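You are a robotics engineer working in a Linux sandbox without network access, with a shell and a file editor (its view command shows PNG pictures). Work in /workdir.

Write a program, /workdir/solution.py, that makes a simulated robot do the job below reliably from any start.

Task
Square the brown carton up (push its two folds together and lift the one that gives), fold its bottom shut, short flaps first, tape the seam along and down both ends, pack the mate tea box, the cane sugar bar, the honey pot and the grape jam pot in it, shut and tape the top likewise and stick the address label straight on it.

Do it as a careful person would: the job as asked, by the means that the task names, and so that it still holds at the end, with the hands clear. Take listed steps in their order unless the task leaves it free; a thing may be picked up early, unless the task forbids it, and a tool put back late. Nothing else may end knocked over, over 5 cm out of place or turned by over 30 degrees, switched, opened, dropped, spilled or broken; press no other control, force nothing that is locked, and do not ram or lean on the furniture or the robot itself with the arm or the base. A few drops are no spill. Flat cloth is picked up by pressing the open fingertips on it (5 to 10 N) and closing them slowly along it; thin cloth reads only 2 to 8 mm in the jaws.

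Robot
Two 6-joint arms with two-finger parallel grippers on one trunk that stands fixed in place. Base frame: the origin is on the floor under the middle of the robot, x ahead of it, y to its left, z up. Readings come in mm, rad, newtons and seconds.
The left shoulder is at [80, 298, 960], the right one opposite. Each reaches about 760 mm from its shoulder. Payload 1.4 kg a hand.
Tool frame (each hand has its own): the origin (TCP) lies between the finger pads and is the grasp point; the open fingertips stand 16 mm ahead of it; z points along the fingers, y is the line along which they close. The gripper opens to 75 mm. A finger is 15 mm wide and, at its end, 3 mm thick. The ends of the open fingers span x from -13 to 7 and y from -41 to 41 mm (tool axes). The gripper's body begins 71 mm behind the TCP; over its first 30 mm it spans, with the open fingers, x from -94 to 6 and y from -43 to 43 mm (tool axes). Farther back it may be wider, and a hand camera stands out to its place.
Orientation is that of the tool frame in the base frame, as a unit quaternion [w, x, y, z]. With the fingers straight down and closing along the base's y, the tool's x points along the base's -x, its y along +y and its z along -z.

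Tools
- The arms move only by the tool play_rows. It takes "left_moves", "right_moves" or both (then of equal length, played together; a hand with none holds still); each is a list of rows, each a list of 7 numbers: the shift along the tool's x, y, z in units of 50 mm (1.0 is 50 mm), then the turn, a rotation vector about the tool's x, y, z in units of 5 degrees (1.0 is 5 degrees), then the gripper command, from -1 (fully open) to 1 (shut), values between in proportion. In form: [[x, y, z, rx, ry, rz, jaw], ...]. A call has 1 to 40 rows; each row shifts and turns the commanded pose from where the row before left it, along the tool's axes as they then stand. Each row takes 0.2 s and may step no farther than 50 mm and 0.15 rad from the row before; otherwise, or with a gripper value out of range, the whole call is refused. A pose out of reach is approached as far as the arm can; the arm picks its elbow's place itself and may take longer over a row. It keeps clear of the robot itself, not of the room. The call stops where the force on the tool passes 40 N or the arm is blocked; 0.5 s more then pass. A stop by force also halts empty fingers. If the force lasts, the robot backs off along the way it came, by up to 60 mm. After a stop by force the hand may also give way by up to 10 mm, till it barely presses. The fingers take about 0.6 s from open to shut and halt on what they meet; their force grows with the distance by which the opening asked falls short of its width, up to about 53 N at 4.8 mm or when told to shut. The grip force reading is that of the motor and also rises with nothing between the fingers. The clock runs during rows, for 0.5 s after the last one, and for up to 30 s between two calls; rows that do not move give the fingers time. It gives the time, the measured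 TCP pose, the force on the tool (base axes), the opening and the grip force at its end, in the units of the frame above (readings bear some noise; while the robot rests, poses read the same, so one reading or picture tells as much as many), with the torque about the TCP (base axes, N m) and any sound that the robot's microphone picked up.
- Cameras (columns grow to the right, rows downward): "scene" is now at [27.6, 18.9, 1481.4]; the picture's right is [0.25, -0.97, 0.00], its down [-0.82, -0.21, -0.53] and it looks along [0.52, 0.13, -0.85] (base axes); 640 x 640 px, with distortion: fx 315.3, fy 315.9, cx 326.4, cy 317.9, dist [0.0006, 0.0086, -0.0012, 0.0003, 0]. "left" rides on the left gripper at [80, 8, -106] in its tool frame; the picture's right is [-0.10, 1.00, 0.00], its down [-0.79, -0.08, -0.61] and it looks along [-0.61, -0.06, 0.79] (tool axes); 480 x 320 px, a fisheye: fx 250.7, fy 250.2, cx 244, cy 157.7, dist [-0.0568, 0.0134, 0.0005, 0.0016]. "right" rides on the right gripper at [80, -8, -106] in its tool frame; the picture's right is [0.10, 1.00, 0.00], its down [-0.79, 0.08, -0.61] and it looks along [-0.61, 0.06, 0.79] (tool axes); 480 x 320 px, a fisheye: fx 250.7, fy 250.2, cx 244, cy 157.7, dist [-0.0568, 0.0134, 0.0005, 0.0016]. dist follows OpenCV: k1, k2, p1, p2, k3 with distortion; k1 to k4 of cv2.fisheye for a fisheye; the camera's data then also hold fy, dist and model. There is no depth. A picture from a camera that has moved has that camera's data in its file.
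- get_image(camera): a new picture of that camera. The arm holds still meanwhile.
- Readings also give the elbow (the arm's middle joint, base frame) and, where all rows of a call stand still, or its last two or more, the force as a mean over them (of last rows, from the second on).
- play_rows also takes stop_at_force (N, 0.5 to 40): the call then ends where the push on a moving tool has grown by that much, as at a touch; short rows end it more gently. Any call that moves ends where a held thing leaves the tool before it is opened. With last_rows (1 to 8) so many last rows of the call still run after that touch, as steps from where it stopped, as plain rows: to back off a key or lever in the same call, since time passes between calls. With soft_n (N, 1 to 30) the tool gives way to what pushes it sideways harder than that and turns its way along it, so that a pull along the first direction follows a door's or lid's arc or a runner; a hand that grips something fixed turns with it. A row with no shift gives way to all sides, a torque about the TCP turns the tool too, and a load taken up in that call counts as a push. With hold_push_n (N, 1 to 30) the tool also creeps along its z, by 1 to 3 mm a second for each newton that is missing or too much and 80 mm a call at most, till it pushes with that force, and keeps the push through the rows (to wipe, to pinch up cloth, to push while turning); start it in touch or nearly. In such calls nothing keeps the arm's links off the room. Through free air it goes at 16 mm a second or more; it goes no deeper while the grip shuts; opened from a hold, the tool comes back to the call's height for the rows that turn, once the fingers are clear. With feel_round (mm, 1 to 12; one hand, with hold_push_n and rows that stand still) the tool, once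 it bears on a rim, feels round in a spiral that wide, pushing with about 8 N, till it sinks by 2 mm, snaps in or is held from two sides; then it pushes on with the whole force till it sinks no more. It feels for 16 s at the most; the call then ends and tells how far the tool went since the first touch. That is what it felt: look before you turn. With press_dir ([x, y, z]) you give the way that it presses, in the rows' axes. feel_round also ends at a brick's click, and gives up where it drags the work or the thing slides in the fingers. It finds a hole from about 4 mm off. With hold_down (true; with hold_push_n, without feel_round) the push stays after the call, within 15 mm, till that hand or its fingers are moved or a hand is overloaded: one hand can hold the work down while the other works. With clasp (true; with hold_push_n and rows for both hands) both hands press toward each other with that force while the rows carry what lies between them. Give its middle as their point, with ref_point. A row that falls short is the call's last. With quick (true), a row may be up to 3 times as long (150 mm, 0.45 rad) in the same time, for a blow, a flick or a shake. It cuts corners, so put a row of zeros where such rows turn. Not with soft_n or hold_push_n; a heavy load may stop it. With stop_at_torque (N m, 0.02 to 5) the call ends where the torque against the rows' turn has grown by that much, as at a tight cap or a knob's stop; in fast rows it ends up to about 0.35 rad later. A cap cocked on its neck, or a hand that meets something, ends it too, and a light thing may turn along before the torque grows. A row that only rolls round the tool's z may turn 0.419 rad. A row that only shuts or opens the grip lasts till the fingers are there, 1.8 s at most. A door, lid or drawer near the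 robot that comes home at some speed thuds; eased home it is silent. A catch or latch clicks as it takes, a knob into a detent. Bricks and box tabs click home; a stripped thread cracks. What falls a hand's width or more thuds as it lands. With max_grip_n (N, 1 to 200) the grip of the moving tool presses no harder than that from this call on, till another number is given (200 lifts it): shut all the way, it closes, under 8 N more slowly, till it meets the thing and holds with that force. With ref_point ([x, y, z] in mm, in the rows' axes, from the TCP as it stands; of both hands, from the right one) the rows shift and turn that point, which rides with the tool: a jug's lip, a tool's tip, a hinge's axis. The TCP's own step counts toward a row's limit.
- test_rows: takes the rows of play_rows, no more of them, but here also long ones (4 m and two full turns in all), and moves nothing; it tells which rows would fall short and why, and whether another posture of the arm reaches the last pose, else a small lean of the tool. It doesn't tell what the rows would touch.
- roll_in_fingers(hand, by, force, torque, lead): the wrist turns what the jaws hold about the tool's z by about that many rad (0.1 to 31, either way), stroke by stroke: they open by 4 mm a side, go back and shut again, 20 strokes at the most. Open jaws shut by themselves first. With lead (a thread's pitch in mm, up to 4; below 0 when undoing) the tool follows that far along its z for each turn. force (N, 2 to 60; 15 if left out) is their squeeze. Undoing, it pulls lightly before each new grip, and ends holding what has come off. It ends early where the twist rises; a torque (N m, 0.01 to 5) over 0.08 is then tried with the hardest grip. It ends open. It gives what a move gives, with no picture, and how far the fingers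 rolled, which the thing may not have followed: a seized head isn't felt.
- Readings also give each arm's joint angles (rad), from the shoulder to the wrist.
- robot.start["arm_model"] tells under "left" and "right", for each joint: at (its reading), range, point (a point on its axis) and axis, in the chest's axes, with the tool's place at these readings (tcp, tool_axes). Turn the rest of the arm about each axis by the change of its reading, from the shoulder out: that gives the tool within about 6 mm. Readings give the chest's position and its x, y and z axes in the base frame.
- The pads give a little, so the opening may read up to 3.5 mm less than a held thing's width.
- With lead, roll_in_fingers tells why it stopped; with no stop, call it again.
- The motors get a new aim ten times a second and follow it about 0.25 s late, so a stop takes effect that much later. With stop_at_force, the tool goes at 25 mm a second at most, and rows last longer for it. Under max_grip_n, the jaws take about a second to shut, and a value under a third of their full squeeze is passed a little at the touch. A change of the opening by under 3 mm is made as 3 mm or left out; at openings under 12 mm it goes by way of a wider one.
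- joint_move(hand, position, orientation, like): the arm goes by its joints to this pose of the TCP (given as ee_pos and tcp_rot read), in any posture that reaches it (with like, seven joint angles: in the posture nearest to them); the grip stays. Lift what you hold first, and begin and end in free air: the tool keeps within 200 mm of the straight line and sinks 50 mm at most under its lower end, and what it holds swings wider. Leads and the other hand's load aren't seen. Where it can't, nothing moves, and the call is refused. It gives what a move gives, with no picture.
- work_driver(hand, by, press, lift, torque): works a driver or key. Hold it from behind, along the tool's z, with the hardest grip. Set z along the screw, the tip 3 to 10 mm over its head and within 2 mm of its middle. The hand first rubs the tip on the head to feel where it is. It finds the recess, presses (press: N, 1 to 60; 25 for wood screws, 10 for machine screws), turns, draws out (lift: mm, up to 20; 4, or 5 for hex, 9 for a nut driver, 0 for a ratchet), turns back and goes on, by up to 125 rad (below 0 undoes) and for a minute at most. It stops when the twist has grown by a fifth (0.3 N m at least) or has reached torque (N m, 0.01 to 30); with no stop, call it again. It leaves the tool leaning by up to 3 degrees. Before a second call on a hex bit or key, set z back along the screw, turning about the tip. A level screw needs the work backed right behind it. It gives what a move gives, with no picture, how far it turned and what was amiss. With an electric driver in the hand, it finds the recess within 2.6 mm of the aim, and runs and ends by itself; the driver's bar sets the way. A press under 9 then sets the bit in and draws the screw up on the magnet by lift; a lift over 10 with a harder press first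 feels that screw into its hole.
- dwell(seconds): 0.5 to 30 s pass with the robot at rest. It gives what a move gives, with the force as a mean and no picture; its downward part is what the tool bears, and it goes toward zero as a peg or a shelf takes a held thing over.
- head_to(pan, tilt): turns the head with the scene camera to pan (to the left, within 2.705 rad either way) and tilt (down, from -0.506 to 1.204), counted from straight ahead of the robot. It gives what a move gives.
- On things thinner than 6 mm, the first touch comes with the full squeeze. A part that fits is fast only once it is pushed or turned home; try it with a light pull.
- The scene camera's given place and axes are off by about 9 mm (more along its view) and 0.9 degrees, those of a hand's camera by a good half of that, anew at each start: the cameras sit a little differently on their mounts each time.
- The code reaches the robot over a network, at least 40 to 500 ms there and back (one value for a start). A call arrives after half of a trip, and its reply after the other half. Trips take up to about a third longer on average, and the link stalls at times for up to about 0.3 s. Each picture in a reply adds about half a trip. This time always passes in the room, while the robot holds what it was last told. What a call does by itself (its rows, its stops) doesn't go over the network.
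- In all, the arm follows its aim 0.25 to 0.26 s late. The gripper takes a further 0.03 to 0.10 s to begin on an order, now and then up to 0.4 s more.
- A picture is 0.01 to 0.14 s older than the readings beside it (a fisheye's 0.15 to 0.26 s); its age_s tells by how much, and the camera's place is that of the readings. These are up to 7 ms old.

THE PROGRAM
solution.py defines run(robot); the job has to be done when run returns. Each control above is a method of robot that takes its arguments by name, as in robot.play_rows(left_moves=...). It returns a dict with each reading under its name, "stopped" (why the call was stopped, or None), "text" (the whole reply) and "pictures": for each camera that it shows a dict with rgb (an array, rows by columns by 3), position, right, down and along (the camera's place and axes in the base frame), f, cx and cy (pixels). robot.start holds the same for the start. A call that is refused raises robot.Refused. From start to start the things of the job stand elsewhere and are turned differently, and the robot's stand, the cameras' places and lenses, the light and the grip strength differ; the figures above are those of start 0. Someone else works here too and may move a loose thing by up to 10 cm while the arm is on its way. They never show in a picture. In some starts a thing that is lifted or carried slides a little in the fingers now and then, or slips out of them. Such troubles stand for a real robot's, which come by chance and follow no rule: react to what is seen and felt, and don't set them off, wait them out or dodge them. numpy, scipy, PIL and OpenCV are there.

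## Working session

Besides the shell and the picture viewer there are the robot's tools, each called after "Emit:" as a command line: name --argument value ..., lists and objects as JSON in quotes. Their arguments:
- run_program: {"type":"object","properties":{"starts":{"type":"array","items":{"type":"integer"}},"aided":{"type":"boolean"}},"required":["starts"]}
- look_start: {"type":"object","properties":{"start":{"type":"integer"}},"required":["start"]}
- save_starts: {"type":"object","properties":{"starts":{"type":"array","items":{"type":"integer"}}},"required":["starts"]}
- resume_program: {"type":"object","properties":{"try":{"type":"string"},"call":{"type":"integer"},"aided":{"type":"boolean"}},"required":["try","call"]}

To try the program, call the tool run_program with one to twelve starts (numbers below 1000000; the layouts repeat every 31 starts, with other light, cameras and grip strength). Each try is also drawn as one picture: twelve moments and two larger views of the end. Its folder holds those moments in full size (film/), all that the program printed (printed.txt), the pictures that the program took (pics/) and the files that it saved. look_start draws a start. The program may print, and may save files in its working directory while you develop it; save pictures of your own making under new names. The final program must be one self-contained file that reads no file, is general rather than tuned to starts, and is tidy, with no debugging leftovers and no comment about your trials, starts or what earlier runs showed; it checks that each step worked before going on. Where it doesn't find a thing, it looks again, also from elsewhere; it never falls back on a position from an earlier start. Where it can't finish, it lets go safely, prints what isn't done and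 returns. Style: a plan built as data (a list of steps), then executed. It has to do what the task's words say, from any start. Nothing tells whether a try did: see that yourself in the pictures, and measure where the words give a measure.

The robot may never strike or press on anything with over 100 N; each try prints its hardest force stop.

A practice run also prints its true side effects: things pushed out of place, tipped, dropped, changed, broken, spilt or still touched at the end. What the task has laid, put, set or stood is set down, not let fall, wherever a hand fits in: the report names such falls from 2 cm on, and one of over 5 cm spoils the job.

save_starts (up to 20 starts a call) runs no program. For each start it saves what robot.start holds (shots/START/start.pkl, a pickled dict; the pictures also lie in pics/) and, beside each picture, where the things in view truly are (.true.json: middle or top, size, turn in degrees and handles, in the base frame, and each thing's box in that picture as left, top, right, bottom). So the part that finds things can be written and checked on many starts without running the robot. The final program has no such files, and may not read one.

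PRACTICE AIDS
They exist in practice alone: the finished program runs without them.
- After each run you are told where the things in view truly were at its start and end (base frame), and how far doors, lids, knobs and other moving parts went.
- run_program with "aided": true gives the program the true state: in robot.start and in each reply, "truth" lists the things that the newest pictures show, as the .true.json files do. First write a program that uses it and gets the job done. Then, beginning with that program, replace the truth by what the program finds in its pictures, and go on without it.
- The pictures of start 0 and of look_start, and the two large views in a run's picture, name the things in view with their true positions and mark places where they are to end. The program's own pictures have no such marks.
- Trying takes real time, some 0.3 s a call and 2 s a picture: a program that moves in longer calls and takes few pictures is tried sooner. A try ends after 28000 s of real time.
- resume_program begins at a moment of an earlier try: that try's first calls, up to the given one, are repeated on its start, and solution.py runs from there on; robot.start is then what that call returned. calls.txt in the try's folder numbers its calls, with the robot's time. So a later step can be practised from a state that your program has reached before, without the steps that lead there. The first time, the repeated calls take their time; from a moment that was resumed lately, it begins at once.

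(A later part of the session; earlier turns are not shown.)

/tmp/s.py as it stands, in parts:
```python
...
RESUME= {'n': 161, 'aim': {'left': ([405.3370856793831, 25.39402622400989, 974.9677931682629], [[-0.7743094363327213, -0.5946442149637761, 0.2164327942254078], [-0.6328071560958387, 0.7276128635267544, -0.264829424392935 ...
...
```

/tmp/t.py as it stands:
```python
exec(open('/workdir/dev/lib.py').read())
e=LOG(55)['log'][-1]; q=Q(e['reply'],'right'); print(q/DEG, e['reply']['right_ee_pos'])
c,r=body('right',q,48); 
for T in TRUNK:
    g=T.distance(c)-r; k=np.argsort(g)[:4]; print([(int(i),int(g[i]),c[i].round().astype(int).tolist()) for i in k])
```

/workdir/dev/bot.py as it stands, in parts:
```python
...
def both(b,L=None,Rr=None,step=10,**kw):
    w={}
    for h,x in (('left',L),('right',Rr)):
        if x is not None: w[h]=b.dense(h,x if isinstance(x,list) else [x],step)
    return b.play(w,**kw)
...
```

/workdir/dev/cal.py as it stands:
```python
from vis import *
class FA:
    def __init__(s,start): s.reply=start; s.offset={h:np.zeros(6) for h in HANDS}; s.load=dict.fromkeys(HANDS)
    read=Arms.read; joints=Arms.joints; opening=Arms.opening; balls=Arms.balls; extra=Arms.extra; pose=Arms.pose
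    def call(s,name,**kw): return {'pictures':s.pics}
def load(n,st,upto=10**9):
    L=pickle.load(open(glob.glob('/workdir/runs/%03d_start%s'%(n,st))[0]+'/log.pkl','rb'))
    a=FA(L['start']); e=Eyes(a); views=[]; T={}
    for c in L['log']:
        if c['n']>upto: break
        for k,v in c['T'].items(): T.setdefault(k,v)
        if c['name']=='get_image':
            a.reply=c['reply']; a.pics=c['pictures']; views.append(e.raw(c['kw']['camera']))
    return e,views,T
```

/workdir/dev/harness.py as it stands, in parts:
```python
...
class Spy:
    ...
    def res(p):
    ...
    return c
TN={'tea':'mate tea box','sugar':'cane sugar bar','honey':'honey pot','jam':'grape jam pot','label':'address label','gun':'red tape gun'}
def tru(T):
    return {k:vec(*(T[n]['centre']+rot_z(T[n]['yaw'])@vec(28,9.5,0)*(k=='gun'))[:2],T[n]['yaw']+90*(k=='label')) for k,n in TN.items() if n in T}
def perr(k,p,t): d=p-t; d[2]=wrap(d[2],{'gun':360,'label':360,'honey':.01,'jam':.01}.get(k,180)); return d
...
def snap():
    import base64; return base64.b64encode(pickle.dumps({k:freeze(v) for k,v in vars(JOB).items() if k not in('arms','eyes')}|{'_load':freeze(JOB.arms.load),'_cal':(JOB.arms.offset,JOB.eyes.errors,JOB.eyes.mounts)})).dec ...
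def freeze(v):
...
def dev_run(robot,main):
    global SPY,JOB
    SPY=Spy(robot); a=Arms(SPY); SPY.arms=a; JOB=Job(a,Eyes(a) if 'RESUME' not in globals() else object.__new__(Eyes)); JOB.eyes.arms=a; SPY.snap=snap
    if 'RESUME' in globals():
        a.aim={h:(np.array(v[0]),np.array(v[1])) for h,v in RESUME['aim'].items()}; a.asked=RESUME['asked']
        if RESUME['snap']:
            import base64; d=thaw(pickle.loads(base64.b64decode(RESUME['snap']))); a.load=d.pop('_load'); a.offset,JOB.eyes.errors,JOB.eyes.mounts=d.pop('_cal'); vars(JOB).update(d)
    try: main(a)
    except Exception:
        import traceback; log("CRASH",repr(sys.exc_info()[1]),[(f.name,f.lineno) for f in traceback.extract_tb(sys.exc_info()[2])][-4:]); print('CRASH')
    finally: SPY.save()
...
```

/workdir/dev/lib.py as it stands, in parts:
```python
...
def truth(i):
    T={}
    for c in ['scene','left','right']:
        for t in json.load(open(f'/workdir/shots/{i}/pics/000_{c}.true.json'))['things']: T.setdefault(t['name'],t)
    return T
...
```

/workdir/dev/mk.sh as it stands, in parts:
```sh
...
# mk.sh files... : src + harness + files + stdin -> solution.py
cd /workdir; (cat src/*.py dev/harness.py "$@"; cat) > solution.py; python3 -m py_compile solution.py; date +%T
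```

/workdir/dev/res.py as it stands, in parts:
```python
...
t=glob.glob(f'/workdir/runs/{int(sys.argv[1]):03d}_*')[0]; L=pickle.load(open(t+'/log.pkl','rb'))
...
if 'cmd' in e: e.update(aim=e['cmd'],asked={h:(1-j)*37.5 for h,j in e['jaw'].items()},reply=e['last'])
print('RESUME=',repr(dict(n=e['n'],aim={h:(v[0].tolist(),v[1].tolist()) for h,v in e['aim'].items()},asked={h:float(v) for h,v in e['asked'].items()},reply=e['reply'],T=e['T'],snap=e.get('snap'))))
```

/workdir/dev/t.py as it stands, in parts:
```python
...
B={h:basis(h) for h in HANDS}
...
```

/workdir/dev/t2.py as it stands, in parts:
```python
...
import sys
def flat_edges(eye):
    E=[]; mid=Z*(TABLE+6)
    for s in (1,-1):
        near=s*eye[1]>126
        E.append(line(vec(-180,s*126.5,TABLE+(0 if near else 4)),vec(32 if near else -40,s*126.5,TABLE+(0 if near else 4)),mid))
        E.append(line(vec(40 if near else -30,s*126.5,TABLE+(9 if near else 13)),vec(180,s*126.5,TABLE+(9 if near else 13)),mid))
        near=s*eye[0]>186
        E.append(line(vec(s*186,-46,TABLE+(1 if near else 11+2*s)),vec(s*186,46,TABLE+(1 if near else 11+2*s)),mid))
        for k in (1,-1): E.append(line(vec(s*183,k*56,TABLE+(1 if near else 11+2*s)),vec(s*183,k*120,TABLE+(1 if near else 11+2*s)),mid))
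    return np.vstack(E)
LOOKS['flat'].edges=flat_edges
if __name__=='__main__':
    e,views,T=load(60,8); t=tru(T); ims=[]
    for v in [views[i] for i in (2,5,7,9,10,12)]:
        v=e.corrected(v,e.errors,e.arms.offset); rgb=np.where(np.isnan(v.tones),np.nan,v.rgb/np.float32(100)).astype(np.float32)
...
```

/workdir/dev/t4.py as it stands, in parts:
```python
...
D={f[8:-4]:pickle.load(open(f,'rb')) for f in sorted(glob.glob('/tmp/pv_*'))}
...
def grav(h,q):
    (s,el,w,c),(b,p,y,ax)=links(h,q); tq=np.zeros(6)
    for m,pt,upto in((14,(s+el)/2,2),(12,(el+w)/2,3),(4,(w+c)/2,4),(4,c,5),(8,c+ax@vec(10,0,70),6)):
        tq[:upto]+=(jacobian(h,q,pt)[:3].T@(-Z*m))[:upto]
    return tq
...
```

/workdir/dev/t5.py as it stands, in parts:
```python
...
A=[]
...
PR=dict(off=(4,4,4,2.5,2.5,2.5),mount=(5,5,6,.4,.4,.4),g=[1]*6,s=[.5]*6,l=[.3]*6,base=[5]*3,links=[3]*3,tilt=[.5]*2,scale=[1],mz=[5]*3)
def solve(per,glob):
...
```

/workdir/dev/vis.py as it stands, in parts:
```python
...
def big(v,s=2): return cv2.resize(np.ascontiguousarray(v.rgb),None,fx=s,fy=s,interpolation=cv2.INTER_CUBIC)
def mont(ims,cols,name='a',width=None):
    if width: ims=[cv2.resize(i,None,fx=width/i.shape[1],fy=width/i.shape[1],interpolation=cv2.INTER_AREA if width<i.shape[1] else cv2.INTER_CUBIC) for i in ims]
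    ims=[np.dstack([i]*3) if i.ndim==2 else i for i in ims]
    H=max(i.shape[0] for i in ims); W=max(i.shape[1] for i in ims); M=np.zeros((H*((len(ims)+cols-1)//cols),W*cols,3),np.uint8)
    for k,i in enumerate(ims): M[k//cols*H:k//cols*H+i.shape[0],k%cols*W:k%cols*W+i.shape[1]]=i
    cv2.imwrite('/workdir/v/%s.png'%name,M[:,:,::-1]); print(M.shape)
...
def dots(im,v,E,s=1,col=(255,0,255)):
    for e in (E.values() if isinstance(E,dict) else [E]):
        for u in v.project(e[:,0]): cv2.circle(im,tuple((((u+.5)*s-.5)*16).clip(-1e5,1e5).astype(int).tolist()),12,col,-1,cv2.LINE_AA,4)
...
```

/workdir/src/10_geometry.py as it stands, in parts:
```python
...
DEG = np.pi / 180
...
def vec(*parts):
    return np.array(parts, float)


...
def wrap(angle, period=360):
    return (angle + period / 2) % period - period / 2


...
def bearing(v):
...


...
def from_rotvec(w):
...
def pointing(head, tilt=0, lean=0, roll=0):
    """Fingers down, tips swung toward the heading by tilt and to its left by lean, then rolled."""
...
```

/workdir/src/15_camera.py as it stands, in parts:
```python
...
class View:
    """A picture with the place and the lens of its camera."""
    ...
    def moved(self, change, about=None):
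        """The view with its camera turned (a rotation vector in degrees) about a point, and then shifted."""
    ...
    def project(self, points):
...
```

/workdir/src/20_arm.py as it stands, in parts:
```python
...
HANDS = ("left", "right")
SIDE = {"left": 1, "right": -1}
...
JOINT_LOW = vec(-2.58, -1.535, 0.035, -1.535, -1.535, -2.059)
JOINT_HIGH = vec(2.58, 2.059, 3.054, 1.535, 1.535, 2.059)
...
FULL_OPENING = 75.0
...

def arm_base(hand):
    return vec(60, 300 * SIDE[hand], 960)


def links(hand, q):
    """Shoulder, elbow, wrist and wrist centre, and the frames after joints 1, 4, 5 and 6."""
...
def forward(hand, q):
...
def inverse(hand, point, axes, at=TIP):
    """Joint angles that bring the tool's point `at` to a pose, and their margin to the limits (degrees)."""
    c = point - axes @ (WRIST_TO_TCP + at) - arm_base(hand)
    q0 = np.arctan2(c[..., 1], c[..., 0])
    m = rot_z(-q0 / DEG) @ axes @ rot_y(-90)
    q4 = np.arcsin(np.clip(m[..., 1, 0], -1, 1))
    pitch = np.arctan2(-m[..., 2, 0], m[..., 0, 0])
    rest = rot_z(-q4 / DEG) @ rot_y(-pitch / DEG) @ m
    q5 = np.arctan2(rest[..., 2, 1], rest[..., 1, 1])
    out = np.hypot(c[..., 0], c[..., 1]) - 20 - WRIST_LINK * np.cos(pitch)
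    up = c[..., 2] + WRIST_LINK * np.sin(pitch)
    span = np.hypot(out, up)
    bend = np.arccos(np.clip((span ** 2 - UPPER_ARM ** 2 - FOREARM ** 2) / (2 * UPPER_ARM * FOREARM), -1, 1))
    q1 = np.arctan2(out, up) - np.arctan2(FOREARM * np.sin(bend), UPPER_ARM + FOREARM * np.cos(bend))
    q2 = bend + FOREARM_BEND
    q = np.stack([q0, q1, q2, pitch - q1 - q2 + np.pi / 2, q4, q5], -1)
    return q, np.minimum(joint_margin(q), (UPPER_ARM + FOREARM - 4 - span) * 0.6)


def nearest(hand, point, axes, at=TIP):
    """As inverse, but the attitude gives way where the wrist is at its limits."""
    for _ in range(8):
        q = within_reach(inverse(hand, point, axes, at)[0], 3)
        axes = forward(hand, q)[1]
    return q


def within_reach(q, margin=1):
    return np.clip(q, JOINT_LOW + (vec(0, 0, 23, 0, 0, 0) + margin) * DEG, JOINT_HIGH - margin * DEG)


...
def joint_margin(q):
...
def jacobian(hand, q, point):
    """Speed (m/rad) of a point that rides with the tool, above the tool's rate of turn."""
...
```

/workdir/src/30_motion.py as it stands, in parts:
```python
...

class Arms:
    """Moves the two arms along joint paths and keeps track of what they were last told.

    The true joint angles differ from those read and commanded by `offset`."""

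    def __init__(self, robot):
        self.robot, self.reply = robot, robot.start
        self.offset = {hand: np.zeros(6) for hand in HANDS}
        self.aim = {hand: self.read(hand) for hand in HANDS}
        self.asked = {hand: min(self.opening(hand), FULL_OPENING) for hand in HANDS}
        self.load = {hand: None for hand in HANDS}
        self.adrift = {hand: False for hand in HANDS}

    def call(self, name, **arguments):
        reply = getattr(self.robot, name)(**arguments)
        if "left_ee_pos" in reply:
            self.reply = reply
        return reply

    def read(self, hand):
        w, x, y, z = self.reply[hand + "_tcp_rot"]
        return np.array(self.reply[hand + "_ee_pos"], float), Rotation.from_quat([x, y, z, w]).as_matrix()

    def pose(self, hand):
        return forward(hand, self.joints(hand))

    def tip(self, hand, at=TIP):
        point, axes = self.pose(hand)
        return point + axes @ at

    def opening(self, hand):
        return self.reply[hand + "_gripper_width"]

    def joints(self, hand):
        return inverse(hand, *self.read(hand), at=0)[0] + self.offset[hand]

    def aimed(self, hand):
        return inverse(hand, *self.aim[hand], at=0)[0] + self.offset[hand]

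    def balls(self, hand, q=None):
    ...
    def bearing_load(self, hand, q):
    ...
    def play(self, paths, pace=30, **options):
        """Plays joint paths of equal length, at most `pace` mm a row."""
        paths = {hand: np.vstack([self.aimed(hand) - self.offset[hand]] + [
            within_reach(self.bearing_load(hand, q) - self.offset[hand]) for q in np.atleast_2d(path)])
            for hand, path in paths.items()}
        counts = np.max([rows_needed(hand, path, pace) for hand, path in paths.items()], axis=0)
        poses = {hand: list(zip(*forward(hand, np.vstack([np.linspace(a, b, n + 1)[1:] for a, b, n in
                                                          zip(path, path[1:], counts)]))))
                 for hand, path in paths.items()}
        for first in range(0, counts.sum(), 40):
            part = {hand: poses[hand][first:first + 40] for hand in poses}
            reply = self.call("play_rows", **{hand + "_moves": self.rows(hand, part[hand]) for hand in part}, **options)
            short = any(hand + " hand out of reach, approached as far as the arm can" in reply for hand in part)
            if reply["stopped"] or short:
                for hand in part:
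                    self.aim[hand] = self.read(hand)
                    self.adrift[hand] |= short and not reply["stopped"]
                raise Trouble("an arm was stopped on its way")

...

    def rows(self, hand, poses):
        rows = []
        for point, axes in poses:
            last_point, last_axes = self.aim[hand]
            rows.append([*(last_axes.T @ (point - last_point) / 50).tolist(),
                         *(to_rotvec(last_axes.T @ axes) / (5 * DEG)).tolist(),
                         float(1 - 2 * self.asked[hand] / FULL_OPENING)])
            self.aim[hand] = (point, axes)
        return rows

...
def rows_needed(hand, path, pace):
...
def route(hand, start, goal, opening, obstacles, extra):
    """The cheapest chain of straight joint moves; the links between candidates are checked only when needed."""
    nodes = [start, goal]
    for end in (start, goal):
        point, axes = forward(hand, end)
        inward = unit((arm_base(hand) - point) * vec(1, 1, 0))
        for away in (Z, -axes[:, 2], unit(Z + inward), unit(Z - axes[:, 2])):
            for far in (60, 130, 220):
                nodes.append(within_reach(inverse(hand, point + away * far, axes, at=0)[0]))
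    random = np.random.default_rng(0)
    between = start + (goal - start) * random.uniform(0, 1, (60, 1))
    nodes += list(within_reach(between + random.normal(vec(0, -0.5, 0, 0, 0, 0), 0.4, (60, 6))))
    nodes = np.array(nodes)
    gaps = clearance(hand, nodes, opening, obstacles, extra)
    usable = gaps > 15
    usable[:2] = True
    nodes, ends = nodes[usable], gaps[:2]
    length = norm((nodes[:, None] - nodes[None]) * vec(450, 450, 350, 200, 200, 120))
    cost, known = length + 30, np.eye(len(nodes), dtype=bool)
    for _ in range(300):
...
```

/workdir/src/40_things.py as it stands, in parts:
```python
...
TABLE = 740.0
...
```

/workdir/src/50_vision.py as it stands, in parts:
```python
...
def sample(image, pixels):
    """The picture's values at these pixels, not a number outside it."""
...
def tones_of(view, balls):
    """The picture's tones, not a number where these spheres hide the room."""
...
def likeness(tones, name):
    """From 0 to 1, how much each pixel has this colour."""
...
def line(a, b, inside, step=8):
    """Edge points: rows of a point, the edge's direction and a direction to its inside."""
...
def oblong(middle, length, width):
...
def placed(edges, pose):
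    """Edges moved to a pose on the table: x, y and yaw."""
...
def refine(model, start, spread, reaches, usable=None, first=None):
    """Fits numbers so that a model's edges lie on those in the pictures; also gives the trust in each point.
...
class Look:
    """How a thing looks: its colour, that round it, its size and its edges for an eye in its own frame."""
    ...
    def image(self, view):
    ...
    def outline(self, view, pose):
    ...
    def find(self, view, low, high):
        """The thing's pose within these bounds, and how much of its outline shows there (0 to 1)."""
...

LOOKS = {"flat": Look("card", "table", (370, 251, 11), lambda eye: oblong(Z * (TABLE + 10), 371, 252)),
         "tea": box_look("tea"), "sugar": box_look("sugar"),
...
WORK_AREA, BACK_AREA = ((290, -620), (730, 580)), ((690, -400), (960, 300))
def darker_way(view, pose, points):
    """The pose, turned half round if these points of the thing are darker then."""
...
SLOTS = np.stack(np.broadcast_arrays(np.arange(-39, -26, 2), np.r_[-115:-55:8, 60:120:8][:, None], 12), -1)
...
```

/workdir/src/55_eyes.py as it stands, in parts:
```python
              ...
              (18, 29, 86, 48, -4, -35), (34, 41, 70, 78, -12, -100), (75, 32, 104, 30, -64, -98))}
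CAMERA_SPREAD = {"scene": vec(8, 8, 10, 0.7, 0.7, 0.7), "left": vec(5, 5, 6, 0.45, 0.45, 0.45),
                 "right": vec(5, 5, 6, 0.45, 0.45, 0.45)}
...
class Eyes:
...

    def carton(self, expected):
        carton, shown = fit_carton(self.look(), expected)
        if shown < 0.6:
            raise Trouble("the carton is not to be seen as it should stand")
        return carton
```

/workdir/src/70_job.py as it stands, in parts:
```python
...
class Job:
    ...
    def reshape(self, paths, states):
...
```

```bash
cd /workdir/dev; sed -i '/^for per,glob in/,$d' t5.py; cat >> t5.py <<'EOF'
if __name__=='__main__':
    PR['base']=[8]*3
    P=solve(['off','mount','base'],['g','l']); np.set_printoptions(precision=1)
    for i,k in enumerate(D): print(k,'L',P[2*i,12:],'R',P[2*i+1,12:]*vec(1,-1,1),'tcp',P[2*i,:3],P[2*i+1,:3], 'mount',P[2*i,6:9],P[2*i+1,6:9])
    solve(['off','mount','base','links'],['g','l']);solve(['off','mount','base','tilt'],['g','l']);solve(['off','mount','base','g'],['g','l'])
EOF
OMP_NUM_THREADS=1 python3 t5.py; python3 - <<'EOF'
import pickle
for i in (8,12,13,18):
    s=pickle.load(open(f'/workdir/shots/{i}/start.pkl','rb')); m=s['arm_model']; print(i,s['chest position'],s['chest axes'],m['left']['joints'][0] if 'joints' in m['left'] else str(m['left'])[:200])
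EOF
```

```text
['base'] ['g', 'l'] cost 1054 ev 2180 g [ 0.    0.09 -0.01  0.47  0.43 -1.21] l [-0.12 -0.05 -0.04 -0.05 -0.05 -0.05]
59_10 L [15.8  0.7 -2.6] R [5.1 1.  1.5] tcp [-14.8  -0.5   0.2] [-3.8 -1.2  0.9] mount [-0.7  0.4 -3. ] [  3.6  -3.9 -10.4]
59_16 L [-0.3 -1.1  0.3] R [-9.4  3.5  4.4] tcp [1.4 1.7 4.8] [ 9.1 -4.   3.9] mount [-4.5  0.4 10.6] [ 5.8  2.7 -1.9]
59_20 L [-3.3  1.9  0.1] R [0.  0.6 4.9] tcp [ 5.9 -1.9  6.1] [ 0.3 -0.9  1.3] mount [-0.6  0.3  4.6] [ 2.4  2.7 -6.7]
59_8 L [ 0.8 -3.3  1.2] R [14.3  2.2 -1.6] tcp [0.5 5.  3.6] [-14.2  -1.7  -1.2] mount [-0.4  1.5  5.1] [-8.5 -0.2  5.7]
60_12 L [-25.    4.8  10.2] R [13.4  2.1 -1.1] tcp [22.  -0.8  2.7] [-11.6  -3.2   0.2] mount [ 0.3 -3.8 -6.1] [-1.9  2.5  0.4]
60_13 L [-9.5  3.4  4.4] R [16.   4.5  1.6] tcp [11.8 -5.3  3.8] [-16.   -4.2  -2.8] mount [-7.2 -2.6  7.9] [-2.9 -0.8 -0.3]
60_18 L [ 5.9 -0.6  2.4] R [-0.7 -3.1  1.9] tcp [-3.2  2.   1.7] [0.4 2.3 1.5] mount [-7.6 -3.5  2.3] [-0.7  5.5 -2. ]
60_8 L [ 3.6 -2.6  0. ] R [16.4  2.3 -2.4] tcp [-0.4  4.1  3.2] [-14.1  -2.3  -1. ] mount [0.4 0.3 3. ] [-7.5 -0.3  3. ]
['base', 'links'] ['g', 'l'] cost 1012 ev 2206 g [ 0.   0.1 -0.   0.5  0.4 -1.2] l [-0.1 -0.  -0.  -0.1 -0.  -0. ]
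['base', 'tilt'] ['g', 'l'] cost 936 ev 2131 g [ 0.   0.1  0.   0.5  0.7 -0.9] l [-0.1 -0.  -0.  -0.  -0.1 -0. ]
['base', 'g'] ['g', 'l'] cost 906 ev 2294 g [ 0.   0.1 -0.   0.5  0.3 -1.3] l [-0.1 -0.  -0.  -0.  -0.  -0.1]
8 [-0.2, 0.1, 960.1] [[1.0, -0.0002, 0.0], [0.0002, 1.0, 0.0], [0.0, 0.0, 1.0]] {'at': [-0.54035, 0.42446, 0.0, 1.40743, 1.29713, 1.59034, -0.53826], 'range': [[-2.58309, 3.01942], [-1.53589, 2.05949], [0.0, 0.0], [0.03491, 3.05433], [-1.53589, 1.53589], [0.03491, 3.10669], [-2.0
12 [0.2, -0.1, 960.1] [[1.0, -0.0002, 0.0], [0.0002, 1.0, 0.0], [0.0, 0.0, 1.0]] {'at': [0.16249, 0.20124, 0.0, 1.59663, 1.34251, 1.56364, 0.16197], 'range': [[-2.58309, 3.01942], [-1.53589, 2.05949], [0.0, 0.0], [0.03491, 3.05433], [-1.53589, 1.53589], [0.03491, 3.10669], [-2.059
13 [0.1, -0.0, 959.9] [[1.0, -0.0002, 0.0], [0.0002, 1.0, 0.0], [0.0, 0.0, 1.0]] {'at': [0.28676, 0.24662, 0.0, 1.65038, 1.27095, 1.57481, 0.28554], 'range': [[-2.58309, 3.01942], [-1.53589, 2.05949], [0.0, 0.0], [0.03491, 3.05433], [-1.53589, 1.53589], [0.03491, 3.10669], [-2.059
18 [-0.1, -0.1, 960.0] [[1.0, -0.0002, 0.0], [0.0002, 1.0, 0.0], [0.0, 0.0, 1.0]] {'at': [-0.16493, 0.1686, 0.0, 1.74009, 1.23011, 1.56696, -0.17069], 'range': [[-2.58309, 3.01942], [-1.53589, 2.05949], [0.0, 0.0], [0.03491, 3.05433], [-1.53589, 1.53589], [0.03491, 3.10669], [-2.05
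```

```bash
cd /workdir/dev; cat > t6.py <<'EOF'
from t5 import *
PR['base']=[25]*3; PR['off']=(25,25,25,3,3,3)
P=solve(['off','mount','base'],['g','l']); np.set_printoptions(precision=1); O=[]
for i,k in enumerate(D):
    for j,h in enumerate(HANDS):
        p=P[2*i+j]; o=B[h]@p[:6]; b=p[12:]*vec(1,SIDE[h],1); O.append((h,o,b)); print(k,h[0],o/DEG,'base',b,'net',p[:3]+b)
def rms(p,t,hd):
    E=[]
    for h,o,b in O:
        q,m=inverse(h,vec(p[0],p[1]*SIDE[h],p[2]),pointing(hd*SIDE[h],t),at=0); E.append(forward(h,q+o)[0]-forward(h,q)[0]+b)
    return np.array(E)
for p in ((280,280,990),(300,300,800),(400,300,800),(400,300,950),(350,150,850),(450,0,800),(450,0,900)):
    print(p,*['%d %s'%(t,rms(p,t,bearing(vec(p[0]-60,p[1]-300))).std(0)) for t in (0,20,40)])
print(rms((360,300,850),22,0).mean(0))
EOF
OMP_NUM_THREADS=1 python3 t6.py
```

```text
['base'] ['g', 'l'] cost 845 ev 2271 g [ 0.    0.09 -0.02  0.47  0.45 -1.28] l [-0.12 -0.04 -0.04 -0.05 -0.05 -0.05]
59_10 l [ 0.8 -1.4  0.9  3.3 -1.8  0.1] base [17.1  0.7 -3.5] net [ 0.5 -0.  -3.2]
59_10 r [ 0.4 -1.2  1.   0.1 -1.1 -0.1] base [5.7 1.2 1. ] net [0.9 0.  2. ]
59_16 l [ 0.2 -2.3  1.6 -1.6  0.1  0.9] base [-0.1 -1.3 -0.8] net [0.9 0.5 4.7]
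59_16 r [ 0.8 -1.4  1.1 -3.3 -2.8 -0.9] base [-9.9  3.9  3.5] net [-0.6 -0.6  8.2]
59_20 l [ 0.4 -1.6  0.4 -1.3 -1.5  0.7] base [-3.3  2.  -1.2] net [2.5 0.1 5.8]
59_20 r [ 0.1 -1.4  1.4 -1.5 -0.4 -0.4] base [0.3 0.8 4.4] net [-0.  -0.1  5.8]
59_8 l [ 0.1 -1.3  0.6 -0.3  0.5  4.1] base [ 1.  -3.6  0.2] net [0.9 1.6 4.3]
59_8 r [ 0.  -1.3  1.3  2.4 -1.   1.9] base [15.7  2.3 -1.7] net [-0.3  0.9 -3.4]
60_12 l [-1.1 -0.9  0.  -6.5  1.8 -0.1] base [-28.    5.1   4.7] net [ 0.7  4.6 14.3]
60_12 r [-0.2 -1.   0.4  3.2 -0.1 -2.9] base [15.1  3.2 -2.8] net [ 1.  -0.2 -2.5]
60_13 l [ 1.  -1.1  0.4 -3.5 -3.  -1.4] base [-12.    3.    2.5] net [ 2.2 -1.6  9.1]
60_13 r [-0.2 -1.2  2.4  1.8 -0.8 -1.2] base [19.3  6.1  3.6] net [-1.6  1.7 -3. ]
60_18 l [-0.5 -1.   0.5  0.8  1.5  0.7] base [ 6.5 -0.8  1.7] net [2.2 1.2 3.7]
60_18 r [-0.3 -0.9  0.5 -0.3  0.1  5.5] base [-0.2 -3.4  0.4] net [-0.2 -0.7  3. ]
60_8 l [ 0.  -1.3  0.4  0.1  0.5  3.6] base [ 3.6 -3.2 -1.6] net [2.8 1.3 2.7]
60_8 r [-0.4 -1.4  2.1  1.7 -0.6  1.6] base [18.5  3.9 -0.4] net [ 0.4  1.3 -4.6]
(280, 280, 990) 0 [1.  1.6 1.5] 20 [1.2 1.6 5.3] 40 [2.5 1.6 9.2]
(300, 300, 800) 0 [1.5 1.7 1.1] 20 [1.6 1.7 4.8] 40 [1.9 1.7 8.6]
(400, 300, 800) 0 [1.2 1.  1.1] 20 [1.5 1.  4.9] 40 [1.9 1.  8.5]
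(400, 300, 950) 0 [0.8 1.  1.3] 20 [0.8 1.  5.2] 40 [1.8 1.  9.1]
(350, 150, 850) 0 [2.1 4.7 1.2] 20 [2.2 4.7 5. ] 40 [3.2 4.2 8.8]
(450, 0, 800) 0 [4.6 6.6 1.6] 20 [4.  6.7 5.1] 40 [4.8 6.1 8.8]
(450, 0, 900) 0 [4.7 6.4 1.5] 20 [4.3 6.7 5.2] 40 [5.  6.2 9. ]
[0.7 0.6 3.2]
```

```bash
cd /workdir/dev; cat > t6.py <<'EOF'
from t5 import *
for i,rows in enumerate(A):
    h=HANDS[i%2]; q=inverse(h,vec(400,300*SIDE[h],930),pointing(0,0),at=0)[0]; J0=jacobian(h,q,forward(h,q)[0])[:3]*1000*DEG
    for r in rows:
        J=r['off']@np.linalg.inv(B[h])*DEG; r['off']=J.copy(); r['off'][:3]-=J0; r['mean']=r['off']*vec(SIDE[h],1,1,1,SIDE[h],SIDE[h]); r['g3']=r['g'][:,3:5].sum(1,keepdims=True); r['g1']=r['g'][:,1:3]; r['l0']=r['l'][:,:1]; r['mm']=r['mount']*vec(1,SIDE[h],1,SIDE[h],1,SIDE[h]); r['gb']=r['base']
        r['l']=r['l'].sum(1,keepdims=True)
PR.update(off=(.5,.5,.7,2.5,2,2.5),mean=[1]*6,g3=[1],g1=[.2,.2],l0=[.3],l=[.3],base=[1]*3,mm=(3,3,3,.3,.3,.3),gb=[3]*3)
for per,glob in (([],[]),(['base'],[]),([],['mean']),([],['mean','gb']),([],['mean','gb','g3']),([],['mean','gb','g3','g1']),([],['mean','gb','g3','g1','l0']),([],['mean','gb','g3','g1','l0','l']),([],['mean','gb','g3','g1','l0','l','s']),([],['mean','gb','g3','g1','l0','l','mm','scale']),(['base'],['mean','gb','g3','g1','l0','l']),(['base','tilt'],['mean','gb','g3','g1','l0','l'])):
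    np.set_printoptions(precision=2); P=solve(['off','mount']+per,glob)
print(P.std(0))
EOF
OMP_NUM_THREADS=1 python3 t6.py
```

```text
[] [] cost 1322 ev 2101
['base'] [] cost 1227 ev 2059
[] ['mean'] cost 1316 ev 2110 mean [ 0.13  0.06  0.43 -0.12  0.26  0.08]
[] ['mean', 'gb'] cost 1216 ev 2030 mean [ 0.02  0.25  0.5  -0.3   0.22  0.18] gb [ 1.45  0.98 -1.3 ]
[] ['mean', 'gb', 'g3'] cost 1150 ev 1972 mean [ 0.1   0.52  0.24 -0.39  0.22  0.25] gb [1.16 1.54 1.33] g3 [0.44]
[] ['mean', 'gb', 'g3', 'g1'] cost 999 ev 1836 mean [ 0.06 -1.31  0.9  -0.15  0.23  0.23] gb [0.23 0.42 4.37] g3 [0.52] g1 [ 0.09 -0.03]
[] ['mean', 'gb', 'g3', 'g1', 'l0'] cost 970 ev 1814 mean [ 0.06 -1.17  0.81 -0.16  0.23  0.23] gb [0.29 0.52 4.04] g3 [0.51] g1 [ 0.09 -0.03] l0 [-0.09]
[] ['mean', 'gb', 'g3', 'g1', 'l0', 'l'] cost 955 ev 1806 mean [ 0.04 -1.22  0.82 -0.16  0.23  0.22] gb [0.39 0.52 4.29] g3 [0.49] g1 [ 0.09 -0.02] l0 [-0.06] l [-0.05]
[] ['mean', 'gb', 'g3', 'g1', 'l0', 'l', 's'] cost 935 ev 1807 mean [ 0.04 -0.75  0.83 -0.19  0.24  0.22] gb [0.34 0.5  1.8 ] g3 [0.41] g1 [ 0.09 -0.01] l0 [-0.06] l [-0.04] s [ 0.   -0.47 -0.02  0.05  0.04 -0.1 ]
[] ['mean', 'gb', 'g3', 'g1', 'l0', 'l', 'mm', 'scale'] cost 949 ev 1814 mean [ 0.04 -1.05  0.74 -0.17  0.24  0.2 ] gb [0.32 0.87 4.24] g3 [0.49] g1 [ 0.08 -0.02] l0 [-0.06] l [-0.05] mm [-1.37 -0.85  0.87 -0.08 -0.11  0.04] scale [-0.15]
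['base'] ['mean', 'gb', 'g3', 'g1', 'l0', 'l'] cost 913 ev 1814 mean [ 0.03 -1.24  0.86 -0.18  0.24  0.22] gb [0.49 0.47 4.16] g3 [0.48] g1 [ 0.09 -0.02] l0 [-0.07] l [-0.04]
['base', 'tilt'] ['mean', 'gb', 'g3', 'g1', 'l0', 'l'] cost 806 ev 1795 mean [-0.   -0.82  0.81 -0.13  0.16  0.16] gb [-0.76  0.17  0.63] g3 [0.48] g1 [ 0.08 -0.04] l0 [-0.07] l [-0.05]
[0.46 0.19 0.4  2.52 1.23 2.09 4.07 2.51 5.68 0.26 0.21 0.11 0.47 0.68 0.41 0.15 0.14]
```

```bash
cd /workdir/dev; cat > t6.py <<'EOF'
from t5 import *
def lump(h,q): p,R=forward(h,q); return -jacobian(h,q,p+R@vec(-34,0,-100))[2]
i=0
for k,d in D.items():
  for h in HANDS:
    rows=A[i]; i+=1; q=inverse(h,vec(400,300*SIDE[h],930),pointing(0,0),at=0)[0]; J0=jacobian(h,q,forward(h,q)[0])[:3]*1000*DEG
    for r,v in zip(rows,[v for v in d['views'] if v['cam']==h and v['n']>40]):
        J=r['off']@np.linalg.inv(B[h])*DEG; r['off']=J.copy(); r['off'][:3]-=J0; r['mean']=r['off']*vec(SIDE[h],1,1,1,SIDE[h],SIDE[h]); r['l0']=r['l'][:,:1]; r['gb']=r['base']
        r['lump']=(J*(lump(h,v['q'])-lump(h,q)))[:,1:5]; r['gr']=(J*(grav(h,v['q'])-grav(h,q)))[:,1:5]
        r['l']=r['l'].sum(1,keepdims=True)
PR.update(off=(.45,.35,.5,2.5,1.6,2.3),mean=[1]*6,l0=[.3],l=[.3],base=[1]*3,gb=[3]*3,lump=[8]*4,gr=[1]*4,mount=(4.5,3.5,6,.3,.3,.3))
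for per,glob in (([],[]),([],['lump']),([],['gr']),([],['lump','gb']),([],['lump','mean']),([],['lump','l0'])):
    np.set_printoptions(precision=2); P=solve(['off','mount']+per,glob)
print(P.std(0))
EOF
OMP_NUM_THREADS=1 python3 t6.py
```

```text
[] [] cost 1369 ev 2086
[] ['lump'] cost 1104 ev 1852 lump [ 2.97 -2.09  6.05  2.55]
[] ['gr'] cost 1098 ev 1853 gr [ 0.09 -0.04  0.53  0.33]
[] ['lump', 'gb'] cost 1064 ev 1830 lump [ 2.59 -2.09  6.77  3.13] gb [0.73 0.88 0.52]
[] ['lump', 'mean'] cost 1049 ev 1815 lump [ 3.54 -2.38  6.16  4.23] mean [ 0.09 -0.78  0.86 -0.08  0.26  0.22]
[] ['lump', 'l0'] cost 1073 ev 1828 lump [ 2.88 -1.93  5.86  3.17] l0 [-0.09]
[0.5  0.29 0.36 2.61 1.28 2.08 4.08 2.53 5.73 0.23 0.2  0.2 ]
```

```bash
cd /workdir; python3 - <<'EOF'
import re
def sub(f,a,b,n=1):
    s=open(f).read(); assert s.count(a)>=1,(f,a); open(f,'w').write(s.replace(a,b) if n==0 else s.replace(a,b,n))
f='src/20_arm.py'
sub(f,'''def arm_base(hand):
    return vec(60, 300 * SIDE[hand], 960)
''','''# The joints truly stand off their readings by OFFSET, and each arm's base by SHIFT; set_offset gives both.
OFFSET = {hand: np.zeros(6) for hand in HANDS}
SHIFT = {hand: np.zeros(3) for hand in HANDS}
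HOME = vec(0, 29, 85, 66, 0, 0) * DEG


def set_offset(hand, offset):
    """The arm is mounted so that its offsets do not move the tool in the home posture."""
    OFFSET[hand], SHIFT[hand] = offset, forward(hand, HOME)[0] - forward(hand, HOME + offset)[0]


def misreading(hand, q):
    """How far the joints are from their readings, with what the links bend more than in the home posture."""
    def levers(q):
        (shoulder, elbow, wrist, centre), (base, _, _, axes) = links(hand, q)
        return (centre + axes @ vec(10, 0, 66) - np.array([shoulder, elbow, wrist])) @ base[:, 0]

    return OFFSET[hand] + np.r_[0, (levers(q) - levers(HOME)) * vec(3, -2, 6) * DEG / 1000, 0, 0]


def arm_base(hand):
    return vec(60, 300 * SIDE[hand], 960) + SHIFT[hand]
''')
sub(f,'np.minimum(joint_margin(q),','np.minimum(joint_margin(q - OFFSET[hand]),')
sub(f,'q = within_reach(inverse(hand, point, axes, at)[0], 3)','q = within_reach(hand, inverse(hand, point, axes, at)[0], 3)')
sub(f,'''def within_reach(q, margin=1):
    return np.clip(q, JOINT_LOW + (vec(0, 0, 23, 0, 0, 0) + margin) * DEG, JOINT_HIGH - margin * DEG)''',
'''def within_reach(hand, q, margin=1.5):
    low, high = JOINT_LOW + (vec(0, 0, 23, 0, 0, 0) + margin) * DEG, JOINT_HIGH - margin * DEG
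    return np.clip(q, low + OFFSET[hand], high + OFFSET[hand])''')
f='src/30_motion.py'
s=open(f).read()
a=s.index('class Arms:'); b=s.index('    def tip(self')
s=s[:a]+'''class Arms:
    """Moves the two arms along paths of true joint angles, and keeps the aims that the motors were last given."""

    def __init__(self, robot):
        self.robot, self.reply = robot, robot.start
        self.aim = {hand: self.read(hand) for hand in HANDS}
        self.asked = {hand: min(self.opening(hand), FULL_OPENING) for hand in HANDS}
        self.load = {hand: None for hand in HANDS}
        self.adrift = {hand: False for hand in HANDS}

    def call(self, name, **arguments):
        reply = getattr(self.robot, name)(**arguments)
        if "left_ee_pos" in reply:
            self.reply = reply
        return reply

    def read(self, hand):
        w, x, y, z = self.reply[hand + "_tcp_rot"]
        axes = Rotation.from_quat([x, y, z, w]).as_matrix()
        return inverse(hand, self.reply[hand + "_ee_pos"] + SHIFT[hand], axes, at=0)[0]

    def pose(self, hand):
        return forward(hand, self.joints(hand))

'''+s[b:]
s=s.replace('''        return inverse(hand, *self.read(hand), at=0)[0] + self.offset[hand]''','''        return self.read(hand) + misreading(hand, self.read(hand))''')
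s=s.replace('''        return inverse(hand, *self.aim[hand], at=0)[0] + self.offset[hand]''','''        return self.aim[hand] + misreading(hand, self.aim[hand])''')
a=s.index('        paths = {hand: np.vstack([self.aimed'); b=s.index('            short = any(')
s=s[:a]+'''        paths = {hand: np.vstack([self.aim[hand]] + [within_reach(hand, self.bearing_load(hand, q)) - misreading(hand, q)
                                                     for q in np.atleast_2d(path)]) for hand, path in paths.items()}
        counts = np.max([rows_needed(hand, path, pace) for hand, path in paths.items()], axis=0)
        aims = {hand: np.vstack([np.linspace(a, b, n + 1)[1:] for a, b, n in zip(path, path[1:], counts)])
                for hand, path in paths.items()}
        for first in range(0, counts.sum(), 40):
            part = {hand: aims[hand][first:first + 40] for hand in aims}
            reply = self.call("play_rows", **{hand + "_moves": self.rows(hand, part[hand]) for hand in part}, **options)
'''+s[b:]
s=s.replace('''    def rows(self, hand, poses):
        rows = []
        for point, axes in poses:
            last_point, last_axes = self.aim[hand]
''','''    def rows(self, hand, aims):
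        rows = []
        for aim in aims:
            (last_point, last_axes), (point, axes) = forward(hand, self.aim[hand]), forward(hand, aim)
''').replace("            self.aim[hand] = (point, axes)\n","            self.aim[hand] = aim\n")
s=s.replace("within_reach(inverse(hand, point + away","within_reach(hand, inverse(hand, point + away").replace("within_reach(between","within_reach(hand, between")
open(f,'w').write(s)

f='src/55_eyes.py'
s=open(f).read()
a=s.index('CAMERA_SPREAD ='); b=s.index('    def carton(self')
s=s[:a]+'''CAMERA_SPREAD = {"scene": vec(7, 6, 9, 0.55, 0.55, 0.55), **dict.fromkeys(HANDS, vec(4.5, 3.5, 6, 0.3, 0.3, 0.3))}
JOINT_SPREAD, VIEW_SPREAD = vec(0.45, 0.35, 0.5, 2.7, 1.8, 2.5), vec(1.2, 1.2, 1.2, 0.2, 0.2, 0.2)
LANDMARKS = ("flat", "honey", "jam", "label", "tea", "sugar")


class Eyes:
    """Takes pictures and knows how far off the cameras sit on their mounts."""

    def __init__(self, arms):
        self.arms, self.errors, self.mounts = arms, {camera: np.zeros(6) for camera in CAMERA_SPREAD}, {}
        for hand in HANDS:
            view, (point, axes) = View(arms.reply["pictures"][hand]), forward(hand, arms.read(hand))
            self.mounts[hand] = axes.T @ (view.position - point), axes.T @ view.axes

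    def corrected(self, view):
        if view.camera == "scene":
            return view.moved(self.errors["scene"])
        point, axes = forward(view.camera, view.joints + misreading(view.camera, view.joints))
        other, (place, attitude), error = copy.copy(view), self.mounts[view.camera], self.errors[view.camera]
        other.position, other.axes = point + axes @ (place + error[:3]), axes @ from_rotvec(error[3:] * DEG) @ attitude
        return other

    def raw(self, camera):
        view = View(self.arms.call("get_image", camera=camera)["pictures"][camera])
        view.camera = camera
        if camera in HANDS:
            axes = view.axes @ self.mounts[camera][1].T
            view.joints = inverse(camera, view.position + SHIFT[camera] - axes @ self.mounts[camera][0], axes, at=0)[0]
        view.tones = tones_of(self.corrected(view), [self.arms.balls(hand) for hand in HANDS])
        view.shades = np.where(np.isnan(view.tones), np.nan, view.rgb / 100).astype(np.float32)
        return view

    def look(self, camera="scene"):
        return self.corrected(self.raw(camera))

    def calibrate(self, views, poses):
        """Finds the joints' offsets and the cameras' errors with which all views agree on where the things are."""
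        def model(numbers):
            sixes, places = numbers[:-3 * len(poses)].reshape(-1, 6), numbers[-3 * len(poses):].reshape(-1, 3)
            self.errors = dict(zip(CAMERA_SPREAD, sixes))
            for hand, offset in zip(HANDS, sixes[3:]):
                set_offset(hand, offset * DEG)
            seen = [self.corrected(view).moved(change) for view, change in zip(views, [np.zeros(6), *sixes[5:]])]
            return [(seen[k], image, placed(edges, places[n])) for k, n, image, edges in sights]

        spread = np.concatenate([*CAMERA_SPREAD.values(), *[JOINT_SPREAD] * 2, *[VIEW_SPREAD] * (len(views) - 1)])
        numbers = start = np.r_[spread * 0, np.ravel(list(poses.values()))]
        for rough, reaches in ((True, (32, 22, 14, 9, 6, 4)), (False, (3, 2))):
            sights = [(k, n, LOOKS[name].image(view) if rough else view.shades, LOOKS[name].outline(view, pose))
                      for k, view in enumerate(views) for n, (name, pose) in enumerate(poses.items())
                      if name == "flat" or not np.isnan(sample(view.tones, view.project(vec(*pose[:2], TABLE)))).any()]
            numbers, trust = refine(model, start, np.r_[spread, (40, 40, 5) * len(poses)], reaches, first=numbers)
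        model(numbers)
        self.debug = numbers, trust, model
        return trust.mean()

'''+s[b:]
open(f,'w').write(s)
f='src/50_vision.py'
sub(f,'''LOOKS = {"flat": Look("card", "table", (370, 251, 11), lambda eye: oblong(Z * (TABLE + 10), 371, 252)),''',
'''def flat_edges(eye):
    """The flat carton's outline: that of its lower layer toward the eye, and that of its upper layer elsewhere."""
    edges = []
    for side in (1, -1):
        long, short = side * eye[1] > 126, side * eye[0] > 186
        height = 1 if short else 11 + 2 * side
        ends = [((-180, 126.5), (32, 126.5), 0), ((40, 126.5), (180, 126.5), 9)] if long else [
            ((-180, 126.5), (-40, 126.5), 4), ((-30, 126.5), (180, 126.5), 13)]
        ends += [((side * x, a), (side * x, b), height) for x, a, b in ((183, -120, -56), (186, -46, 46), (183, 56, 120))]
        edges += [line(vec(a[0], a[1] * side, TABLE + z), vec(b[0], b[1] * side, TABLE + z), Z * TABLE) for a, b, z in ends]
    return np.vstack(edges)


LOOKS = {"flat": Look("card", "table", (370, 251, 11), flat_edges),''')
f='dev/harness.py'
sub(f,"'_cal':(JOB.arms.offset,","'_cal':(dict(OFFSET),")
sub(f,"a.aim={h:(np.array(v[0]),np.array(v[1])) for h,v in RESUME['aim'].items()}","a.aim={h:np.array(v) for h,v in RESUME['aim'].items()}")
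sub(f,"a.offset,JOB.eyes.errors,JOB.eyes.mounts=d.pop('_cal');","off,JOB.eyes.errors,JOB.eyes.mounts=d.pop('_cal'); [set_offset(h,off[h]) for h in HANDS];")
sub('dev/res.py',"aim={h:(v[0].tolist(),v[1].tolist()) for h,v in e['aim'].items()}","aim={h:v.tolist() for h,v in e['aim'].items()}")
sub('dev/cal.py',"    a=FA(L['start']);","    [set_offset(h,np.zeros(6)) for h in HANDS]; a=FA(L['start']);")
EOF
cd dev; cat > t.py <<'EOF'
from cal import *
import sys,cal,vis,lib
print(inverse('left',vec(400,300,930),pointing(0,0),at=0)[0]/DEG)
for st in sys.argv[1:]:
    e,views,T=load(60,st); t=tru(T); last=views.pop()
    poses={k:LOOKS[k].find(views[0],*WORK_AREA)[0] for k in LANDMARKS}; poses['flat']=darker_way(views[0],poses['flat'],SLOTS)
    t0=time.time(); tr=e.calibrate(views,poses); x=e.debug[0]; pl=dict(zip(poses,x[-18:].reshape(-1,3)))
    print(st,'%.2f'%tr,'S',x[:6],'m',x[6:9],x[12:15],'L',x[18:24],'R',x[24:30],'%.0fs'%(time.time()-t0))
    print('     ',*[k[:2]+str(perr(k,pl[k],t[k]).round().astype(int)) for k in LANDMARKS])
    v=e.corrected(last); print('     ',*[k[:2]+str(perr(k,LOOKS[k].find(v,*WORK_AREA)[0],t[k]).round().astype(int)) for k in LANDMARKS+('gun',)])
EOF
(OMP_NUM_THREADS=1 python3 t.py 8 12 > /tmp/a.txt &  OMP_NUM_THREADS=1 python3 t.py 13 18 > /tmp/b.txt; wait); cat /tmp/a.txt /tmp/b.txt
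```

```text
[ 0.  25.4 84.7 69.8  0.   0. ]
8 0.40 S [ 6.3 -2.8  4.1 -0.7  0.4 -0.3] m [0.9 1.  1.9] [-7.8  0.3  4. ] L [-0.1 -0.  -0.2  0.3  0.7  3.4] R [-0.  -0.1  0.2  3.2 -0.6  2. ] 16s
      fl[-2 -1  0] ho[-2 -6  0] ja[-2 -2  0] la[-2  1  0] te[-3  2  0] su[-3  1  0]
      fl[-1 -3  1] ho[-3 -3  0] ja[-5 -1  0] la[-2  0  0] te[-3  0  1] su[-4  0 -1] gu[ 4  0 -2]
12 0.48 S [-1.3  0.2 13.6  0.2  0.1 -0.7] m [ 1.4 -2.2 -5.8] [-0.6  1.2 -0.8] L [-0.9 -0.1 -0.6 -5.9  1.7 -0.1] R [-0.1 -0.2  0.   3.7 -0.1 -2.6] 15s
      fl[ 0 -2  0] ho[-1 -3  0] ja[ 0 -4  0] la[-1 -1  0] te[0 0 0] su[-1 -2  0]
      fl[ 0 -2  1] ho[-5 -1  0] ja[-6 -2  0] la[ 1 -2  0] te[-2 -1 -1] su[ 0 -1 -1] gu[ 5 -2 -2]
[ 0.  25.4 84.7 69.8  0.   0. ]
13 0.43 S [-4.1 -4.7  8.2 -0.3  0.3 -0.5] m [-6.4 -2.  10.2] [-3.8 -0.3 -1.2] L [ 1.  -0.1 -0.2 -3.3 -2.7 -1.7] R [-0.  -0.   0.7  3.1 -0.9 -0.9] 17s
      fl[0 0 0] ho[ 0 -1  0] ja[0 0 0] la[-1  0  1] te[-2 -1 -1] su[-4 -2  1]
      fl[ 2 -1  0] ho[0 0 0] ja[-2  1  0] la[-1  0  0] te[-3 -2  0] su[-1  1  0] gu[ 8  2 -1]
18 0.43 S [-7.7 -0.4 14.2 -0.   0.7  0.8] m [-7.5 -3.   0.4] [0.2 5.3 0. ] L [0.  0.3 0.1 0.9 1.4 0.7] R [-0.1 -0.   0.  -0.   0.2  5.7] 10s
      fl[-1  1  1] ho[ 0 -2  0] ja[-2  0  0] la[-3  2  1] te[-3  5  1] su[-3  6  1]
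      fl[-1 -1  2] ho[-2 -1  0] ja[-4  1  0] la[-2  3  1] te[-3  3  2] su[-2  7  1] gu[5 2 1]
```

```bash
cd /workdir; sed -i 's/HOME = vec(0, 29, 85, 66, 0, 0)/HOME = vec(0, 25, 85, 70, 0, 0)/' src/20_arm.py; cd dev; cat > t.py <<'EOF'
from cal import *
print(sorted(int(wrap(truth(i)['address label']['yaw']+90)) for i in range(31) if 'address label' in truth(i)))
ims=[]
for n,st in ((60,8),(60,12),(60,13),(60,18),(59,10),(59,16),(59,20)):
    e,views,T=load(n,st,6); v=views[0]; p,q=LOOKS['leaflet'].find(v,*BACK_AREA); I=big(v,1); dots(I,v,placed(LOOKS['leaflet'].edges(0),p))
    ims+=[I[20:280,100:600],(np.nan_to_num(likeness(v.tones,'white'))*255).astype(np.uint8)[20:280,100:600]]; print(p,q)
mont(ims,4,width=260)
EOF
OMP_NUM_THREADS=1 python3 t.py
```

```text
[-31, -31, -31, -25, -24, -22, -20, -19, -16, -13, -9, -7, -4, -3, -2, 0, 0, 1, 1, 6, 7, 9, 9, 12, 17, 22, 22, 29, 32, 33, 34]
[ 808.8 -177.8    3.6] 0.3084572238410805
[796.  -28.3  14.4] 0.1495131737965333
[771.9 -12.7 -14.6] 0.46623759466518777
[676.   11.2 -16.4] 0.1543550347489859
[960.3 -91.4  -2. ] 0.18499987346383362
[ 804.7 -212.6    3.2] 0.8645539348670377
[785.9 -31.9   1.2] 0.5789138443266881
(540, 1040, 3)
```

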